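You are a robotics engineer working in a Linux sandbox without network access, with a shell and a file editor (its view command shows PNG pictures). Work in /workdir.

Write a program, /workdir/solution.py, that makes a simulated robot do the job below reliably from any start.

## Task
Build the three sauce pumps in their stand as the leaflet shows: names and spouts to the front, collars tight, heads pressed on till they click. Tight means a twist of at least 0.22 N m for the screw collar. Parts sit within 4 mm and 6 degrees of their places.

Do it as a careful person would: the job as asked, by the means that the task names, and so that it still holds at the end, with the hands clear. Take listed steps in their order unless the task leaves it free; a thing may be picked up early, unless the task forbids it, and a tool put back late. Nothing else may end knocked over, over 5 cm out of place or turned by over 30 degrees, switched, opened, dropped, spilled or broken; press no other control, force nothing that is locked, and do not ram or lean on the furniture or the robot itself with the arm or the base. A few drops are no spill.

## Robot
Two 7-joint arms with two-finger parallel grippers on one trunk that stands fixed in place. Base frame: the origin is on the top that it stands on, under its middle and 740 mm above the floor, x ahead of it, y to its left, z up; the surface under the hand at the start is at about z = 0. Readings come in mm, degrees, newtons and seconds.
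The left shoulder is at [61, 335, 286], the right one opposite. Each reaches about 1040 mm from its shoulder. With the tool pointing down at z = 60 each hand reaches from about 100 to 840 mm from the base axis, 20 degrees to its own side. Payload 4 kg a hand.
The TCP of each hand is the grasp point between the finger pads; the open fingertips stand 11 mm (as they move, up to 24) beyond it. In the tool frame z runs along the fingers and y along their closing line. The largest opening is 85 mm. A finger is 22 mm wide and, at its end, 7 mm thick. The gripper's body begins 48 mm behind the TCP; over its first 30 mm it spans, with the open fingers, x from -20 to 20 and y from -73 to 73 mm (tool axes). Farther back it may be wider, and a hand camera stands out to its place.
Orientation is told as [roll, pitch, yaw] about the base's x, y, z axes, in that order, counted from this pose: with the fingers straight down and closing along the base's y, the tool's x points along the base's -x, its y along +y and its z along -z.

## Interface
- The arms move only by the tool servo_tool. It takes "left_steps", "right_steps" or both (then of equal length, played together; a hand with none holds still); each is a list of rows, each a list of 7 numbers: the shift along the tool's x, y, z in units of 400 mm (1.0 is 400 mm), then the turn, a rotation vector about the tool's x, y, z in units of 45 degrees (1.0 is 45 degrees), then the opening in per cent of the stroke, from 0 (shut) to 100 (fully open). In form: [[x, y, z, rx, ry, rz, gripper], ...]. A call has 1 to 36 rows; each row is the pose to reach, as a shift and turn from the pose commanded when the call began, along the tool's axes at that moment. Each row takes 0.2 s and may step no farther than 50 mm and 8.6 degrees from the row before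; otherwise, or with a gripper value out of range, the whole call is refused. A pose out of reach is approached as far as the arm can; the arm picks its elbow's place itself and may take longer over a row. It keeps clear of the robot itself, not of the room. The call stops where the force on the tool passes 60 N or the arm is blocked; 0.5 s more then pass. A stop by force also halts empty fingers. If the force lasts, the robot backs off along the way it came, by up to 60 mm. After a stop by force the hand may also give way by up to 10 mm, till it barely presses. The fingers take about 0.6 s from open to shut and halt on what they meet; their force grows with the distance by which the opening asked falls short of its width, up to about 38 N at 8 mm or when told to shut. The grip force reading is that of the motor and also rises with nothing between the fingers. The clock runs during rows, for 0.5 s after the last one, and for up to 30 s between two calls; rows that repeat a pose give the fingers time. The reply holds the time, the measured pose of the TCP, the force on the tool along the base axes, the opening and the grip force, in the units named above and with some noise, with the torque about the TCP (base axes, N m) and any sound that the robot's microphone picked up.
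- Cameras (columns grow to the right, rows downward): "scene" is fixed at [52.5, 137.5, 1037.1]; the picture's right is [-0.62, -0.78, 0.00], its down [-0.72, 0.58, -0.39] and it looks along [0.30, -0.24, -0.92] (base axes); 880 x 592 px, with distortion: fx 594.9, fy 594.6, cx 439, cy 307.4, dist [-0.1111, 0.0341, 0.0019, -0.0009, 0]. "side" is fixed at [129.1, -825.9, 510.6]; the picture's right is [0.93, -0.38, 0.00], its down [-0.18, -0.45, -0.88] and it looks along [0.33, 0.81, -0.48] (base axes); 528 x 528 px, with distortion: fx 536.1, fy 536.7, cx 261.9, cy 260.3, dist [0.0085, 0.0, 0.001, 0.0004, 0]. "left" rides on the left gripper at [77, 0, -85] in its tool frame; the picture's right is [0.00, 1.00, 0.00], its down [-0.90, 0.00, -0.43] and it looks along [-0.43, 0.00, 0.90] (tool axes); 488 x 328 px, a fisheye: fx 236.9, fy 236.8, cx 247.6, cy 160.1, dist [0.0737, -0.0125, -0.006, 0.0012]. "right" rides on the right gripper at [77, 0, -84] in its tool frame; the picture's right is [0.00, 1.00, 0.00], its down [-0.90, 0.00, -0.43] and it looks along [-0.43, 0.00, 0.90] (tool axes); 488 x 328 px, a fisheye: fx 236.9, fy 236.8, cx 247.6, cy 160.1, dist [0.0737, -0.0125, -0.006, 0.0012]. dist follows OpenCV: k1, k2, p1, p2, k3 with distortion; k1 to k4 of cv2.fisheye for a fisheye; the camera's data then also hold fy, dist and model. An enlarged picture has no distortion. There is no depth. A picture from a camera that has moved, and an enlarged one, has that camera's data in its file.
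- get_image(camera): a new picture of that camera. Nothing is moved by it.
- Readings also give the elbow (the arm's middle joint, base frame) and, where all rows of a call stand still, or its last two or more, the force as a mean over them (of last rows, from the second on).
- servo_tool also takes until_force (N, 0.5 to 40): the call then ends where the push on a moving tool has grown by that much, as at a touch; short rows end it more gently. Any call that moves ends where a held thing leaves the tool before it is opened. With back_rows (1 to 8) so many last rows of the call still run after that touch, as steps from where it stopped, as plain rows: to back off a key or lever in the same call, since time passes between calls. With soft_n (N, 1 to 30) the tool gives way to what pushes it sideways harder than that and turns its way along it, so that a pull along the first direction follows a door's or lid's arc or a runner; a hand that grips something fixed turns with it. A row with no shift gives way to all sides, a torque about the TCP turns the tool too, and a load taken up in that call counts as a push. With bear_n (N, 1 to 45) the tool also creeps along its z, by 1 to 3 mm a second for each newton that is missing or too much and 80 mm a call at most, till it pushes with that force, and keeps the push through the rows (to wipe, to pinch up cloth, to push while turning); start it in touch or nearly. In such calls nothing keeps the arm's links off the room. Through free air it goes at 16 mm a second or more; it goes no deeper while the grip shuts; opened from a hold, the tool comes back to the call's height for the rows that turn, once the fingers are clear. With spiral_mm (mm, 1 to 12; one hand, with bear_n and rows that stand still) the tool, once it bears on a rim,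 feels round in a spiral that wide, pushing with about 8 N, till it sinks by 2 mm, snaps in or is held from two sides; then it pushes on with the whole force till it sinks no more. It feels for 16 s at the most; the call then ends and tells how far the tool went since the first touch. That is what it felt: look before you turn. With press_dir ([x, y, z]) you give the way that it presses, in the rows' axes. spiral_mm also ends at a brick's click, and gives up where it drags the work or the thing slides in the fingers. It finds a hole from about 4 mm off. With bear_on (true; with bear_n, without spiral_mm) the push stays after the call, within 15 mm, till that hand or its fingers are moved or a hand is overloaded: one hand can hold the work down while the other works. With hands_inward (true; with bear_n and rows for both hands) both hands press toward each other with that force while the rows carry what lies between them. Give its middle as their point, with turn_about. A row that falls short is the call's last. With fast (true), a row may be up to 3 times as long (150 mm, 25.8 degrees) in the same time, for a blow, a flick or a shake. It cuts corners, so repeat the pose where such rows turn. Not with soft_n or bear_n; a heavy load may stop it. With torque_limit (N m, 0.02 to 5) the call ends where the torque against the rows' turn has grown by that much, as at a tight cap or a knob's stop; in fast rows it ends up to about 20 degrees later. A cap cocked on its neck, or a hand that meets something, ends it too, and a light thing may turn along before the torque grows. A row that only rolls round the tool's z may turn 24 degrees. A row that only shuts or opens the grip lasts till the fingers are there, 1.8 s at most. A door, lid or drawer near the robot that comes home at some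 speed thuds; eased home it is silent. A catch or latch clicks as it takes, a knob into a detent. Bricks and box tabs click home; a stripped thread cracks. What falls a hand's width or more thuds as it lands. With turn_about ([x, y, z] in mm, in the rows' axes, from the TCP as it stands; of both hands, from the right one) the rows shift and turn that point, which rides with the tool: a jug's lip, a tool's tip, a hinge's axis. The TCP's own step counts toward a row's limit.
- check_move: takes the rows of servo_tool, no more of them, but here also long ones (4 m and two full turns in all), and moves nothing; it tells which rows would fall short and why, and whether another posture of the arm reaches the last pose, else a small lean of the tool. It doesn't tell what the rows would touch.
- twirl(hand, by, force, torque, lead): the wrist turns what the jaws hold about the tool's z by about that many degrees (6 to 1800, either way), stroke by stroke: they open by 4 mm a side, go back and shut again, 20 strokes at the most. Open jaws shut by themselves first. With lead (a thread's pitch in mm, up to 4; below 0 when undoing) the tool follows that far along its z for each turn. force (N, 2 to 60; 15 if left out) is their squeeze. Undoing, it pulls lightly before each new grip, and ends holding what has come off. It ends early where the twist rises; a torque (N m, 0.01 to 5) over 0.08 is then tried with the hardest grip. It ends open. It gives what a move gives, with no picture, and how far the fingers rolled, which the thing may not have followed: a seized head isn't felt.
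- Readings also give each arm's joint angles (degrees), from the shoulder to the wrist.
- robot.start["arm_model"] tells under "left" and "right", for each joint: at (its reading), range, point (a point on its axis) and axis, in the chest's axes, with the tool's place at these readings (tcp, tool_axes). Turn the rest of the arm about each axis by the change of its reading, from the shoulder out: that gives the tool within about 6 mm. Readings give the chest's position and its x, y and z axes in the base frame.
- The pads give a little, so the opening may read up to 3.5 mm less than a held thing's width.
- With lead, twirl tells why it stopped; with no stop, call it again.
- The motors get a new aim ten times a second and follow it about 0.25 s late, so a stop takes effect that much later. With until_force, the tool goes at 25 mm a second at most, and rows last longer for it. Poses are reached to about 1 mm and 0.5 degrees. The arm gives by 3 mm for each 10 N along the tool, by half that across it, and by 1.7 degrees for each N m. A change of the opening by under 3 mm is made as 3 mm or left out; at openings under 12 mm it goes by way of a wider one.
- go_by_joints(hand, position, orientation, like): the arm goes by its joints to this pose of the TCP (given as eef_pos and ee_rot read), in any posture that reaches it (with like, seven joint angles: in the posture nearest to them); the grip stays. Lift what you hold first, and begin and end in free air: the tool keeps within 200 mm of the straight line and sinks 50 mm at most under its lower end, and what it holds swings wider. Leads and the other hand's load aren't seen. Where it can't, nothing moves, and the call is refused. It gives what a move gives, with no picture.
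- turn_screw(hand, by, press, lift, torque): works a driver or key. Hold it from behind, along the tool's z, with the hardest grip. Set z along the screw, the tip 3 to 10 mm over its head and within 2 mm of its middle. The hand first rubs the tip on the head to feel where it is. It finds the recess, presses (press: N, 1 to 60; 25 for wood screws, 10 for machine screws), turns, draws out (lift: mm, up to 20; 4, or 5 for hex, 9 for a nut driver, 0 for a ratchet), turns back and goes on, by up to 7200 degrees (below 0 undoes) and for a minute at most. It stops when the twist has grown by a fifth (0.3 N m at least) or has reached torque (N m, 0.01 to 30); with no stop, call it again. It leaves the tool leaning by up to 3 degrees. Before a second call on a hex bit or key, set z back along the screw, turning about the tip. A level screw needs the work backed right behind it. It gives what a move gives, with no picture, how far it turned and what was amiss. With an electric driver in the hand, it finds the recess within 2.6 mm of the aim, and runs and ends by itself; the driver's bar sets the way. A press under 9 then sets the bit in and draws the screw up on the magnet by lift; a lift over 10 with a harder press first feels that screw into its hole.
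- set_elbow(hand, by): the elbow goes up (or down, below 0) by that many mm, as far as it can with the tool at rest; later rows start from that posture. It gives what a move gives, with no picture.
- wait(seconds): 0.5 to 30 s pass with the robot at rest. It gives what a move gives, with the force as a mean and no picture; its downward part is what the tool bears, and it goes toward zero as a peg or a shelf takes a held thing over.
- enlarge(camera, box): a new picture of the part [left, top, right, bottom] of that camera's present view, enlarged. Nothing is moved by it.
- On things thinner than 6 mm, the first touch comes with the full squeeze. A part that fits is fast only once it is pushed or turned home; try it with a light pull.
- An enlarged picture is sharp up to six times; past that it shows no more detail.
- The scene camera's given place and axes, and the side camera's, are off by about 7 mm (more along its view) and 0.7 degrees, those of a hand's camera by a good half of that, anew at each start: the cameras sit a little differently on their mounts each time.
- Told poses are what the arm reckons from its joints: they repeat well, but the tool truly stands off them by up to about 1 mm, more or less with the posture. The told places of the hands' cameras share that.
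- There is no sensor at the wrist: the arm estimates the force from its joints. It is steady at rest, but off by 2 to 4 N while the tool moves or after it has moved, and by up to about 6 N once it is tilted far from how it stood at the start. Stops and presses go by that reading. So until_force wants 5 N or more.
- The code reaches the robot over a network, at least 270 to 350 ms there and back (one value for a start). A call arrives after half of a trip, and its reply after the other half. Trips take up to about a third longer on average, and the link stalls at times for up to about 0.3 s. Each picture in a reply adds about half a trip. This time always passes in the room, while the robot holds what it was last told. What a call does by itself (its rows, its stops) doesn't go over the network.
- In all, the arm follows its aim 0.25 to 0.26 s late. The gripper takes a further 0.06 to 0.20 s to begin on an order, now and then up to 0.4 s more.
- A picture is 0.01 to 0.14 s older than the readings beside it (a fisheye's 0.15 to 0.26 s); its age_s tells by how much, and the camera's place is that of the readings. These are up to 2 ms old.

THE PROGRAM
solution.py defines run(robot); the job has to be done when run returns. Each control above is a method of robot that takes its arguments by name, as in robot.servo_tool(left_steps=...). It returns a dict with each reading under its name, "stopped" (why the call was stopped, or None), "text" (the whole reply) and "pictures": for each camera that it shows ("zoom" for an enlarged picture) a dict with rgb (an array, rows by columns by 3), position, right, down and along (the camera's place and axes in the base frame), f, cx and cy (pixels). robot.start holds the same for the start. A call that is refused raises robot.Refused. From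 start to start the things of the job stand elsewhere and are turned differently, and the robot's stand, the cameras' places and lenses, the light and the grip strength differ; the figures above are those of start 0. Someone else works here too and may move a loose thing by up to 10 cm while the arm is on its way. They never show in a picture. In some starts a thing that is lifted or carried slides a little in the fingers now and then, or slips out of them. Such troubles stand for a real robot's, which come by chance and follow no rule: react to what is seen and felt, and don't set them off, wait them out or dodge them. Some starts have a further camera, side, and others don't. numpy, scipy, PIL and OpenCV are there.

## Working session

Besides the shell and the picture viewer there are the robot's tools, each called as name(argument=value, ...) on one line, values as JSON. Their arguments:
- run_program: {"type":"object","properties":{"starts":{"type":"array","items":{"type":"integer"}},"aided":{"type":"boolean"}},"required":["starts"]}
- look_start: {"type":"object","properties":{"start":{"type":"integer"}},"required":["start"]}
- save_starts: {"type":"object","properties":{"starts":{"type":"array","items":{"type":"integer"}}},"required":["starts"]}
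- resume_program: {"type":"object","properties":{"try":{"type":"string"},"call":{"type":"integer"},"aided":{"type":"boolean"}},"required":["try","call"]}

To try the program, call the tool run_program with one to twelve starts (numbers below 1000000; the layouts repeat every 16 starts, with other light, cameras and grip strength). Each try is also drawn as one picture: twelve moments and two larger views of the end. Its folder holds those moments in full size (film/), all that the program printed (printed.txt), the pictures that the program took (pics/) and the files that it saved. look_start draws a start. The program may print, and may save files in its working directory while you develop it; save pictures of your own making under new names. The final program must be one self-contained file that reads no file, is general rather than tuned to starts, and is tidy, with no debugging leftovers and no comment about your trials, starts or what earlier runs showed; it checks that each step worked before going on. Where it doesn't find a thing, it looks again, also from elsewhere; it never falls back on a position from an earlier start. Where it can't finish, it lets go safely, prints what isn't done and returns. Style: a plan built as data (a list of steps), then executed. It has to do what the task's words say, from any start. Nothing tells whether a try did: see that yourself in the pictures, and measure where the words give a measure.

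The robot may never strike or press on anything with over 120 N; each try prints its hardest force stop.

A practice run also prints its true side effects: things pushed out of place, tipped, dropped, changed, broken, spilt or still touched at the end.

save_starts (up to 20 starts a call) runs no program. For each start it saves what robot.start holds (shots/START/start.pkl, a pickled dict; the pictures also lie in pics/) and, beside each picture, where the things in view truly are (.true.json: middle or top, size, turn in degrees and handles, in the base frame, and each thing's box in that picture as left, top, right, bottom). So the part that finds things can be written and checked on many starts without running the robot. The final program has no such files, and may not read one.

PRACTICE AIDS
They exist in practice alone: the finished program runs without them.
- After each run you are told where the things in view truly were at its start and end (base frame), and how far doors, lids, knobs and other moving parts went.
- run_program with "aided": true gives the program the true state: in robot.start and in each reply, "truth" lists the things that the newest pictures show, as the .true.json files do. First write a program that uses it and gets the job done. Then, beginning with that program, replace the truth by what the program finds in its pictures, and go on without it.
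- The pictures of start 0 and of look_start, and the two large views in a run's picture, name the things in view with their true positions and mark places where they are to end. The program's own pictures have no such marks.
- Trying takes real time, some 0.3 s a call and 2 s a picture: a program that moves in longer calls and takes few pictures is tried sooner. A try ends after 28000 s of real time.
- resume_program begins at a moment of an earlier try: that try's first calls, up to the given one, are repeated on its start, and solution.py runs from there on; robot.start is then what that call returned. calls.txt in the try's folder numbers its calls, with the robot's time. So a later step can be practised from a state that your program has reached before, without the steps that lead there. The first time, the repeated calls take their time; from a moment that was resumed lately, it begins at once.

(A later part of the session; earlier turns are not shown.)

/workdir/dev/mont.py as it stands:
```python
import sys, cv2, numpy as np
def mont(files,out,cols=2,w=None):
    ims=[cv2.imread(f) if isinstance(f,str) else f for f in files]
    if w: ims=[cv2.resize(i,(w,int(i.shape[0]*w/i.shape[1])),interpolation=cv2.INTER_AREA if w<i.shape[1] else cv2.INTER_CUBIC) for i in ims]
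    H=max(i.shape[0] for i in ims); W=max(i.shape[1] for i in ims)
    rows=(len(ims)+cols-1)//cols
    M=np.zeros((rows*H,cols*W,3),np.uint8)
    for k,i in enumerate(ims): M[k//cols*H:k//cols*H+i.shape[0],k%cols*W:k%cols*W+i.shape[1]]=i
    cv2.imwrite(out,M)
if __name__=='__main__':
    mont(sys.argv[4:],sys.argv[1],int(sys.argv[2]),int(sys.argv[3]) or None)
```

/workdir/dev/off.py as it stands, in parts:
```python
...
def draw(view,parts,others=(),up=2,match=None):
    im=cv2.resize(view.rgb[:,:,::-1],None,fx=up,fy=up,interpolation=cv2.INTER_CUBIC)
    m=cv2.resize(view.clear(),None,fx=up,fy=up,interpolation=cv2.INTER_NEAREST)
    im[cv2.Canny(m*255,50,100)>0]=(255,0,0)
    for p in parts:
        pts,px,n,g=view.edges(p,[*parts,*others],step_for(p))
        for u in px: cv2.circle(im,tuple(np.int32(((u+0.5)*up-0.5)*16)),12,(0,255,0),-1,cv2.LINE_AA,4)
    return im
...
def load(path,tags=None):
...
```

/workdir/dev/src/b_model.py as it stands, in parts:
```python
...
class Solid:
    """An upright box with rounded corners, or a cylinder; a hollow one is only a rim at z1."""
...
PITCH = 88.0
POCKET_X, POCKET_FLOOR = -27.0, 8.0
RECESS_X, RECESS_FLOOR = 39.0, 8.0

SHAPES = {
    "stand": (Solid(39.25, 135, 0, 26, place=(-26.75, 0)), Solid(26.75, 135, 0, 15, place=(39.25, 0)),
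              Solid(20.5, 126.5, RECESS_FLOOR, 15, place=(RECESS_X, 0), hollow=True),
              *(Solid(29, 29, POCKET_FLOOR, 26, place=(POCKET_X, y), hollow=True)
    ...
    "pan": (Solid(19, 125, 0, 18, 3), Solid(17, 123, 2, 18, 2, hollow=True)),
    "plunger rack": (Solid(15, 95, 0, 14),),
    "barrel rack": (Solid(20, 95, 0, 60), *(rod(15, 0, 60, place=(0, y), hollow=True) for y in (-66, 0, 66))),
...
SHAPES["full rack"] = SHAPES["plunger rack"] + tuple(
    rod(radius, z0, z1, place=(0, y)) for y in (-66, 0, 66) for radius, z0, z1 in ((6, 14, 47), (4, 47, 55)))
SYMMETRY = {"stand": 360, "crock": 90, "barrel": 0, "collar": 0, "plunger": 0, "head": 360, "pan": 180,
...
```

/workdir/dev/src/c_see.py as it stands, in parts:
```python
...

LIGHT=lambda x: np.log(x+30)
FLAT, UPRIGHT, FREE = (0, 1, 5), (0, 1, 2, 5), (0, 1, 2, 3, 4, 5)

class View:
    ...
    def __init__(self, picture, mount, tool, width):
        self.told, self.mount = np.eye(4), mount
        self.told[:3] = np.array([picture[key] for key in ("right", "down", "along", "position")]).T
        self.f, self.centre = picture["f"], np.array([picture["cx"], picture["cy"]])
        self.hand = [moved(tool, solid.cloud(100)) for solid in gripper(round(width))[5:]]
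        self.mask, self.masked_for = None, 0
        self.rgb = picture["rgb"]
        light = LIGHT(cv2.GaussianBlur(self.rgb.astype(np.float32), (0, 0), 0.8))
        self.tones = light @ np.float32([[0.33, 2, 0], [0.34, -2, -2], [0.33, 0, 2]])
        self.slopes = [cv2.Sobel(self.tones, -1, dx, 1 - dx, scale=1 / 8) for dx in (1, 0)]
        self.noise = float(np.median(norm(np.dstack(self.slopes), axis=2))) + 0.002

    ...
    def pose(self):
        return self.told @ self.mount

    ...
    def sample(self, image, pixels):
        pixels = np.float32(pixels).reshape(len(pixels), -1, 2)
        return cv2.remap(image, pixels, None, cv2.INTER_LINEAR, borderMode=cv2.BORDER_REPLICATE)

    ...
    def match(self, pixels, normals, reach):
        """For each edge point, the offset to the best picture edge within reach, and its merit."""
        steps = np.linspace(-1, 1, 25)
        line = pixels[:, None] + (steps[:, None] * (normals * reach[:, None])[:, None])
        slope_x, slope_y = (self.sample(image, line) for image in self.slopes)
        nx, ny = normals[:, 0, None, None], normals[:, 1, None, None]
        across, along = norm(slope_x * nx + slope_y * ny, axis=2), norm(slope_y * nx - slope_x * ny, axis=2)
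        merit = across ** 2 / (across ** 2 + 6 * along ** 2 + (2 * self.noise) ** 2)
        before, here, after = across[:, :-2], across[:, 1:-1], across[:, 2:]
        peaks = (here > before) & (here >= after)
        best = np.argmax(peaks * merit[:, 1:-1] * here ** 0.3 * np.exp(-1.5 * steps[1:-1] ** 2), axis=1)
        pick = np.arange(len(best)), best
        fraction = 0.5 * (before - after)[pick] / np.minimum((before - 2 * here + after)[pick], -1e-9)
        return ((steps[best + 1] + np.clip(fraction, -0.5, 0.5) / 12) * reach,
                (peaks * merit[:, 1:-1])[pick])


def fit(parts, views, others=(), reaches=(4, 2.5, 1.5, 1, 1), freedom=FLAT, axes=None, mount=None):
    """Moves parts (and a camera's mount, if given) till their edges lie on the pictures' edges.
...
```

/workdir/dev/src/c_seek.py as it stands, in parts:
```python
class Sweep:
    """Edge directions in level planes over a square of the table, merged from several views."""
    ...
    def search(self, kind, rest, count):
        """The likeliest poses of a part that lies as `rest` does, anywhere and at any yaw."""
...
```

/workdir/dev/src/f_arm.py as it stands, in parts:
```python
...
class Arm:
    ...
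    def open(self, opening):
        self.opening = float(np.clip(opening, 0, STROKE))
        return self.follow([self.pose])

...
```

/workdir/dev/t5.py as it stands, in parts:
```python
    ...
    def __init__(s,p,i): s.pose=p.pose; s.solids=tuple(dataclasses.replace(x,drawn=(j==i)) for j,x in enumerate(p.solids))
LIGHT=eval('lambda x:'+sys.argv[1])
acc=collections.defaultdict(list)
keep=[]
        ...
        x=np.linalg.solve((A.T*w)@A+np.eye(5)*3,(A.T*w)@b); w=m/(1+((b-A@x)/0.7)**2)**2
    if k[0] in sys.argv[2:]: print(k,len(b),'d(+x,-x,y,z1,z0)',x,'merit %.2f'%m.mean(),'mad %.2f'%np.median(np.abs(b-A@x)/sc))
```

```bash
cd /workdir && python3 - <<'EOF'
s=open('dev/src/c_see.py').read()
s=s.replace('''        light = LIGHT(cv2.GaussianBlur(self.rgb.astype(np.float32), (0, 0), 0.8))
''','''        light = np.log(np.sqrt(cv2.GaussianBlur(np.float32(self.rgb) ** 2, (0, 0), 0.8)) + 30)
''').replace("LIGHT=lambda x: np.log(x+30)\n","")
s=s.replace('''        before, here, after = across[:, :-2], across[:, 1:-1], across[:, 2:]
        peaks = (here > before) & (here >= after)
        best = np.argmax(peaks * merit[:, 1:-1] * here ** 0.3 * np.exp(-1.5 * steps[1:-1] ** 2), axis=1)
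''','''        linear = across * np.exp(2.4 * self.sample(self.tones, line)[..., 0])
        before, here, after = linear[:, :-2], linear[:, 1:-1], linear[:, 2:]
        peaks = (here > before) & (here >= after)
        best = np.argmax(peaks * (merit * across ** 0.3 * np.exp(-1.5 * steps ** 2))[:, 1:-1], axis=1)
''')
open('dev/src/c_see.py','w').write(s)
s=open('dev/src/b_model.py').read()
s=s.replace('''(Solid(39.25, 135, 0, 26, place=(-26.75, 0)), Solid(26.75, 135, 0, 15, place=(39.25, 0)),
              Solid(20.5, 126.5, RECESS_FLOOR, 15,''','''(Solid(39.5, 135, 0, 26, place=(-26.5, 0)), Solid(26.5, 135, 0, 13.5, place=(39.5, 0)),
              Solid(20.5, 126.5, RECESS_FLOOR, 13.5,''').replace("POCKET_X, POCKET_FLOOR = -27.0","POCKET_X, POCKET_FLOOR = -26.5").replace("RECESS_X, RECESS_FLOOR = 39.0","RECESS_X, RECESS_FLOOR = 39.3")
s=s.replace("Solid(15, 95, 0, 14)","Solid(16, 95, 0, 18)").replace("((6, 14, 47)","((6, 18, 47)")
open('dev/src/b_model.py','w').write(s)
s=open('dev/t5.py').read()
s=s.replace("LIGHT=eval('lambda x:'+sys.argv[1])\n","").replace("if 0:","if side=='right':").replace("if k[0] in sys.argv[2:]: ","")
open('dev/t5.py','w').write(s)
EOF
export OMP_NUM_THREADS=1 OPENBLAS_NUM_THREADS=1
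python3 dev/t5.py
cat > dev/t6.py <<'EOF'
exec(open('/workdir/dev/off.py').read())
vs,mounts,tp=load('runs/012_start23/data.pkl')
ps=[p for p in tp if p.kind!='plunger']
fit(ps,vs,reaches=(10,7,5,3,2,1.5,1,1),mount=mounts['right'])
sw=Sweep(vs,(tp[0].pose[:2,3]+[-30,0]),540,3)
for k in ('full rack','barrel rack'):
    r=sw.search(k,np.eye(4),1); fit(r,vs,reaches=(4,2,2)); ps+=r
mont([draw(v,ps) for v in (vs[1],vs[2],vs[3],vs[12])],'v/a.png',2)
EOF
python3 dev/t6.py
```

```text
('barrel', 0) 417 d(+x,-x,y,z1,z0) [-0.03 -0.04  0.    0.01  0.36] merit 0.47 mad 0.36
('barrel', 1) 354 d(+x,-x,y,z1,z0) [-0.08 -0.17 -0.13  0.12  0.15] merit 0.55 mad 0.22
('barrel', 2) 126 d(+x,-x,y,z1,z0) [-0.71  0.11 -0.98  0.    0.94] merit 0.46 mad 1.41
('barrel', 3) 872 d(+x,-x,y,z1,z0) [-0.15  0.05 -0.11  0.38  2.57] merit 0.87 mad 0.19
('barrel', 4) 569 d(+x,-x,y,z1,z0) [ 0.25  0.26  0.26 -0.12 -0.5 ] merit 0.76 mad 0.24
('barrel', 5) 215 d(+x,-x,y,z1,z0) [0.64 0.78 0.79 0.25 0.  ] merit 0.93 mad 0.19
('barrel rack', 0) 6655 d(+x,-x,y,z1,z0) [ 0.3  -0.27  1.04  0.03  0.38] merit 0.58 mad 1.42
('barrel rack', 1) 1020 d(+x,-x,y,z1,z0) [ 0.92  1.14 -0.    0.4   0.  ] merit 0.66 mad 1.10
('barrel rack', 2) 729 d(+x,-x,y,z1,z0) [ 0.26 -0.61 -0.19  1.26  0.  ] merit 0.58 mad 1.79
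('barrel rack', 3) 876 d(+x,-x,y,z1,z0) [-0.46 -0.06  0.29  1.35  0.  ] merit 0.38 mad 1.61
('collar', 0) 8539 d(+x,-x,y,z1,z0) [ 0.43  0.39  0.39 -0.39  0.51] merit 0.86 mad 0.29
('collar', 1) 2156 d(+x,-x,y,z1,z0) [-0.22 -0.29 -0.15  0.61  0.  ] merit 0.85 mad 0.22
('crock', 0) 2149 d(+x,-x,y,z1,z0) [-0.63 -0.58 -0.57 -0.67 -1.1 ] merit 0.77 mad 0.50
('crock', 1) 266 d(+x,-x,y,z1,z0) [-0.46  0.04 -0.01  0.21  0.  ] merit 0.71 mad 0.35
('crock', 2) 149 d(+x,-x,y,z1,z0) [1.18 0.25 1.41 0.02 0.  ] merit 0.81 mad 0.25
('full rack', 0) 8652 d(+x,-x,y,z1,z0) [-0.02 -0.27 -0.57  0.5  -0.41] merit 0.62 mad 0.43
('full rack', 1) 1591 d(+x,-x,y,z1,z0) [-0.04  0.33  0.17  0.25 -0.97] merit 0.61 mad 0.51
('full rack', 2) 694 d(+x,-x,y,z1,z0) [ 0.33  0.15 -0.22 -0.7  -1.52] merit 0.71 mad 1.16
('full rack', 3) 1587 d(+x,-x,y,z1,z0) [ 0.16  0.14  0.25  0.19 -1.06] merit 0.62 mad 0.46
('full rack', 4) 728 d(+x,-x,y,z1,z0) [-0.2  -0.13 -0.14 -0.47 -1.92] merit 0.67 mad 0.98
('full rack', 5) 1411 d(+x,-x,y,z1,z0) [ 0.35 -0.02  0.32  0.04 -1.31] merit 0.65 mad 0.50
('full rack', 6) 604 d(+x,-x,y,z1,z0) [ 0.29  0.07 -0.34 -0.37 -1.06] merit 0.68 mad 1.17
('head', 0) 5729 d(+x,-x,y,z1,z0) [-0.12 -0.27 -0.25 -0.54 -0.64] merit 0.76 mad 0.42
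('head', 1) 2889 d(+x,-x,y,z1,z0) [-0.39  0.72  0.1   0.2  -0.27] merit 0.65 mad 0.32
('head', 2) 1217 d(+x,-x,y,z1,z0) [ 0.39 -0.27  0.09 -0.87 -0.1 ] merit 0.52 mad 0.47
('pan', 0) 7452 d(+x,-x,y,z1,z0) [-0.04  0.07 -0.12 -0.1   1.18] merit 0.86 mad 0.40
('pan', 1) 4557 d(+x,-x,y,z1,z0) [1.51 0.43 1.27 0.49 0.  ] merit 0.80 mad 0.56
('stand', 0) 19665 d(+x,-x,y,z1,z0) [ 0.27 -0.14 -0.38  0.16  2.56] merit 0.79 mad 0.34
('stand', 1) 16233 d(+x,-x,y,z1,z0) [-0.62 -0.9  -0.38 -0.32 -1.08] merit 0.82 mad 0.37
('stand', 2) 14558 d(+x,-x,y,z1,z0) [ 0.08  0.59  0.2  -0.78  0.  ] merit 0.75 mad 0.30
('stand', 3) 5802 d(+x,-x,y,z1,z0) [ 0.63 -0.06  0.38  0.11  0.  ] merit 0.75 mad 0.25
('stand', 4) 6259 d(+x,-x,y,z1,z0) [ 0.79  0.06  0.45 -0.19  0.  ] merit 0.77 mad 0.26
('stand', 5) 5513 d(+x,-x,y,z1,z0) [ 0.72 -0.03  0.35 -0.22  0.  ] merit 0.75 mad 0.26
```

View /workdir/v/a.png

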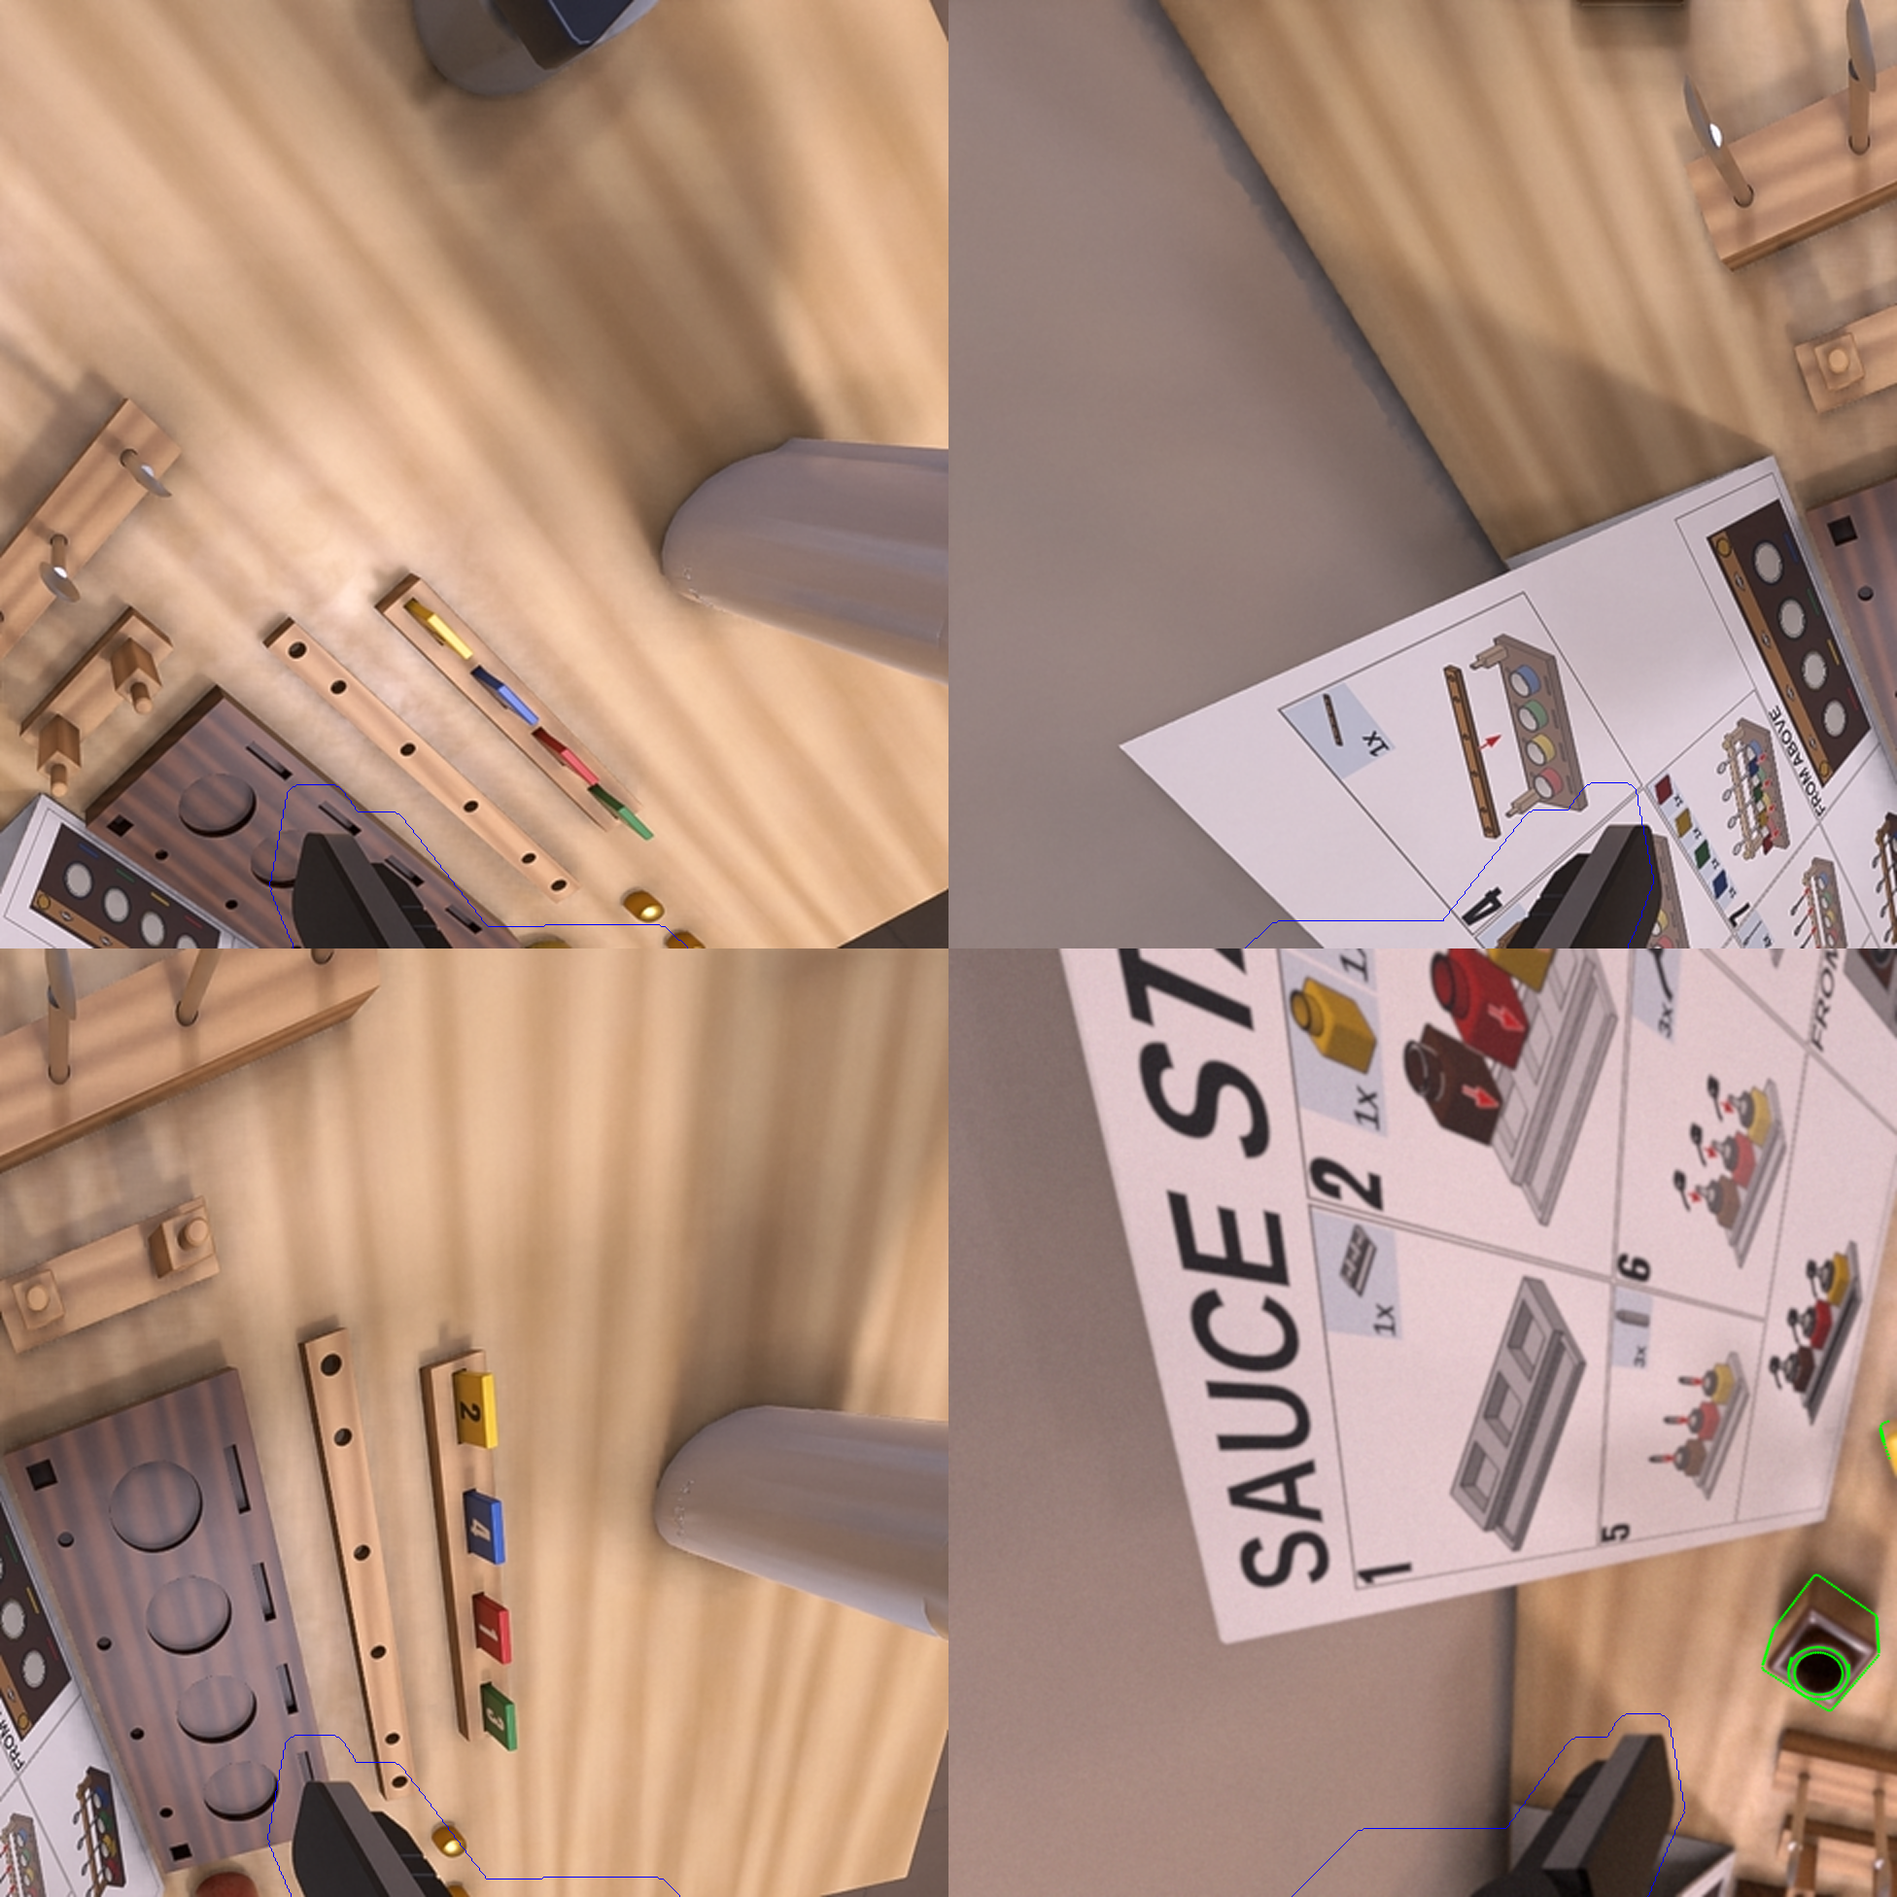

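```bash
cd /workdir && ls && ls dev dev/src runs && cat dev/src/a_geom.py dev/src/b_model.py
```

```text
dev
pics
runs
shots
solution.py
start0
v
dev:
e1.py
e2.py
e3.py
e4.py
e5.py
e6.py
kin.py
lib0.py
m1.py
m2.py
mont.py
off.py
show.py
src
t1.py
t2.py
t3.py
t4.py
t5.py
t6.py
t_kin.py

dev/src:
a_geom.py
b_model.py
c_see.py
c_seek.py
d_kin.py
e_room.py
f_arm.py

runs:
002_start7
003_start2
004_start1
005_start2
006_start2
007_start2
008_start2
010_start2
010_start5
011_start21
012_start16
012_start17
012_start19
012_start20
012_start22
012_start23
012_start24
012_start25
012_start28
012_start30
"""Builds the three sauce pumps in their stand, as the leaflet shows.

The hand cameras survey the table and fit edge models of the parts to what they see. The
job is a list of steps, one for each part; a step looks again at its part and its place,
picks an arm and a grasp, sets the part in and checks the result by touch and by sight.
Lengths are in mm, angles in degrees, and poses are 4 x 4 matrices in the base frame.
"""
import itertools
from dataclasses import dataclass, field
from functools import lru_cache

import cv2
import numpy as np
from scipy import fft
from scipy.spatial.transform import Rotation

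inv = np.linalg.inv
norm = np.linalg.norm


# ------------------------------------------------------------------------------ geometry

def frame(x=0.0, y=0.0, z=0.0, yaw=0.0, pitch=0.0, roll=0.0):
    (cy, cp, cr), (sy, sp, sr) = (f(np.radians([yaw, pitch, roll])) for f in (np.cos, np.sin))
    return np.array([[cy * cp, cy * sp * sr - sy * cr, cy * sp * cr + sy * sr, x],
                     [sy * cp, sy * sp * sr + cy * cr, sy * sp * cr - cy * sr, y],
                     [-sp, cp * sr, cp * cr, z],
                     [0.0, 0.0, 0.0, 1.0]])


def twist(motion):
    """The pose made of a shift and a rotation vector."""
    pose = frame(*motion[:3])
    pose[:3, :3] = cv2.Rodrigues(np.radians(np.array(motion[3:], float)))[0]
    return pose


def motion_of(pose):
    return np.r_[pose[:3, 3], Rotation.from_matrix(pose[:3, :3]).as_rotvec(degrees=True)]


def moved(pose, points):
    return points @ pose[:3, :3].T + pose[:3, 3]


def raised(pose, height):
    return frame(z=height) @ pose


def yaw_of(pose):
    return np.degrees(np.arctan2(pose[1, 0], pose[0, 0]))


def lean_of(pose):
    return np.degrees(np.arccos(np.clip(pose[2, 2], -1, 1)))


def wrap(angle):
    return (angle + 180) % 360 - 180


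def unit(vectors):
    return vectors / np.maximum(norm(vectors, axis=-1, keepdims=True), 1e-9)


DOWN = frame(pitch=180)


# ---------------------------------------------------------------------------- part models

@dataclass(frozen=True)
class Solid:
    """An upright box with rounded corners, or a cylinder; a hollow one is only a rim at z1."""
    half_x: float
    half_y: float
    z0: float
    z1: float
    corner: float = 0.0
    fillet: float = 0.0
    place: tuple = ()
    hollow: bool = False
    drawn: bool = True

    @lru_cache(None)
    def pose(self):
        return frame(*self.place)

    @lru_cache(None)
    def outline(self, step):
        """Points round the cross-section and their outward normals."""
        core = np.array([self.half_x - self.corner, self.half_y - self.corner, 0])
        points, normals = [], []
        for quarter in range(4):
            axes = frame(yaw=90 * quarter)[:3, :3]
            out, along = np.abs(axes.T @ core)[:2]
            count, arc = round(2 * along / step), round(1.57 * self.corner / min(step, 1.5))
            for s in (np.arange(count) + 0.5) / max(count, 1):
                points.append(axes @ [out + self.corner, along * (2 * s - 1), 0])
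                normals.append(axes[:, 0])
            for s in (np.arange(arc) + 0.5) / max(arc, 1) * np.pi / 2:
                normals.append(axes @ [np.cos(s), np.sin(s), 0])
                points.append(axes @ [out, along, 0] + self.corner * normals[-1])
        return np.array(points), np.array(normals)

    def edges(self, eye, step):
        """Points and tangents of the edges that face an eye, both in the part's frame."""
        eye = moved(inv(self.pose()), eye)
        outline, normals = self.outline(step)
        up = np.sign(self.z1 - self.z0)
        points, tangents = [], []
        for z, sign in ((self.z1, up),) if self.hollow else ((self.z1, up), (self.z0, -up)):
            core = outline - self.fillet * normals + [0, 0, z - sign * self.fillet]
            side, cap = ((eye - core) * normals).sum(1), (eye[2] - core[:, 2]) * sign
            seen = cap > 0 if self.hollow else (side * cap < 0) | ((cap > 0) & (self.fillet < 1.3))
            side, cap = np.where(side * cap < 0, np.abs([side, cap]), 1.0)
            bulge = unit(cap[:, None] * normals + side[:, None] * [0, 0, sign])
            points.append((core + self.fillet * bulge)[seen])
            tangents.append(np.cross([0, 0, 1], normals[seen]))
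        heights = np.arange(self.z0 + self.fillet + 1, self.z1 - self.fillet - 1, step)
        for signs in () if self.hollow else itertools.product((1, -1), (1, -1), (0,)):
            core = np.multiply(signs, [self.half_x - self.corner, self.half_y - self.corner, 0])
            across = unit(np.cross([0, 0, 1], eye - core))
            if across[0] * across[1] * signs[0] * signs[1] > 0:
                points.append(core + self.corner * np.abs(across) * signs + np.outer(heights, [0, 0, 1]))
                tangents.append(np.tile([0.0, 0, 1], (len(heights), 1)))
        return moved(self.pose(), np.vstack(points)), np.vstack(tangents) @ self.pose()[:3, :3].T

    def hides(self, points, eye):
        """Which points, in the part's frame, have this solid between them and the eye."""
        local = inv(self.pose())
        start = moved(local, points) - [0, 0, (self.z0 + self.z1) / 2]
        ray = (eye - points) @ local[:3, :3].T + 1e-9
        shrink = 0.3 + 0.4 * self.fillet
        half = np.array([self.half_x, self.half_y, (self.z1 - self.z0) / 2]) - shrink
        radius = np.hypot(self.half_x - self.corner, self.half_y - self.corner) + self.corner - shrink
        one, two = (-half - start) / ray, (half - start) / ray
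        length = (ray[:, :2] ** 2).sum(1)
        middle = -(start[:, :2] * ray[:, :2]).sum(1) / length
        chord = np.sqrt(np.maximum(middle ** 2 - ((start[:, :2] ** 2).sum(1) - radius ** 2) / length, 0))
        enter = np.maximum(np.minimum(one, two).max(1), middle - chord)
        leave = np.minimum(np.maximum(one, two).min(1), middle + chord)
        return np.maximum(enter, 0) < np.minimum(leave, 1)

    @lru_cache(None)
    def cloud(self, step):
        """Points all over the surface, in the part's frame."""
        spread = lambda low, high: np.linspace(low, high, int((high - low) / step) + 2)
        xs, ys = spread(-self.half_x, self.half_x), spread(-self.half_y, self.half_y)
        grid = np.stack(np.meshgrid(xs, ys, spread(self.z0, self.z1), indexing="ij"), -1)
        shell = np.ones(grid.shape[:3], bool)
        shell[1:-1, 1:-1, 1:-1] = False
        points = grid[shell]
        core = np.array([self.half_x, self.half_y]) - self.corner
        inner = np.clip(points[:, :2], -core, core)
        outer = points[:, :2] - inner
        points[:, :2] = inner + unit(outer) * np.minimum(norm(outer, axis=1), self.corner)[:, None]
        return moved(self.pose(), points)


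def rod(radius, z0, z1, **options):
    return Solid(radius, radius, z0, z1, radius, **options)


def gripper(width):
    """The hand, in the tool frame, with its fingers this far apart."""
    tip = fingertip(width)
    solids = [Solid(36, 44, -150, -72, 25), Solid(14, 14, -100, -70, place=(77, 0)),
              Solid(25, 16, -125, -92, place=(55, 0)), rod(48, -320, -150),
              Solid(25, 30, -190, -145, place=(65, 0)), Solid(20, 40, -80, -48)]
    for sign in (1, -1):
        span = lambda half_x, y0, y1, z0, z1: Solid(half_x, (y1 - y0) / 2, z0, z1,
                                                    place=(0, sign * (y0 + y1) / 2))
        solids += [span(11, width / 2, width / 2 + 7, tip - 8, tip),
                   span(11, width / 2, width / 2 + 14, tip - 38, tip - 8),
                   span(17, width / 2 + 2, width / 2 + 30, tip - 58, tip - 38),
                   span(20, 10, 64 + width / 9, -85, tip - 58)]
    return tuple(solids)


def fingertip(width):
    """How far the fingertips stand beyond the TCP."""
    return np.sqrt(57.5 ** 2 - (width / 2 - 5.5) ** 2) - 33


PITCH = 88.0
POCKET_X, POCKET_FLOOR = -26.5, 8.0
RECESS_X, RECESS_FLOOR = 39.3, 8.0

SHAPES = {
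    "stand": (Solid(39.5, 135, 0, 26, place=(-26.5, 0)), Solid(26.5, 135, 0, 13.5, place=(39.5, 0)),
              Solid(20.5, 126.5, RECESS_FLOOR, 13.5, place=(RECESS_X, 0), hollow=True),
              *(Solid(29, 29, POCKET_FLOOR, 26, place=(POCKET_X, y), hollow=True)
                for y in (-PITCH, 0, PITCH))),
    "crock": (Solid(28, 28, 0, 62.5, 3, 3), rod(18.75, 60, 78, fillet=0.5), rod(15, 60, 78, hollow=True)),
    "barrel": (rod(4, 0, 33), rod(11, 38, 59), rod(14.75, 63, 68), rod(18, 68, 70.5),
               rod(9.5, 70.5, 90), rod(6.5, 70, 90, hollow=True)),
    "collar": (rod(23.3, 0, 17, fillet=0.7), rod(11.3, 14, 17, hollow=True), rod(20.3, 14, 0, hollow=True)),
    "plunger": (rod(6, 0, 42), rod(4, 42, 50)),
    "head": (rod(13, 0, 19.5, fillet=1.2), rod(3.75, 13, 52, place=(0, 0, 14.5, 0, 92)),
             rod(3.75, 0, 10, place=(52, 0, 12.5, 0, 127))),
    "pan": (Solid(19, 125, 0, 18, 3), Solid(17, 123, 2, 18, 2, hollow=True)),
    "plunger rack": (Solid(16, 95, 0, 18),),
    "barrel rack": (Solid(20, 95, 0, 60), *(rod(15, 0, 60, place=(0, y), hollow=True) for y in (-66, 0, 66))),
    "leaflet": (Solid(148.5, 210, -2, 0, place=(-74.3, 0, 130, 0, 60)),),
}
SHAPES["full rack"] = SHAPES["plunger rack"] + tuple(
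    rod(radius, z0, z1, place=(0, y)) for y in (-66, 0, 66) for radius, z0, z1 in ((6, 18, 47), (4, 47, 55)))
SYMMETRY = {"stand": 360, "crock": 90, "barrel": 0, "collar": 0, "plunger": 0, "head": 360, "pan": 180,
            "plunger rack": 180, "full rack": 180, "barrel rack": 180}


@dataclass(eq=False)
class Part:
    """A thing on the table. Its frame has z up its axis and x toward its front."""
    kind: str
    pose: np.ndarray
    score: float = 0.0

    @property
    def solids(self):
        return SHAPES[self.kind]

    def cloud(self, step):
        return moved(self.pose, cloud_of(self.solids, step))


@lru_cache(64)
def cloud_of(solids, step):
    return np.vstack([solid.cloud(step) for solid in solids if not solid.hollow])
```

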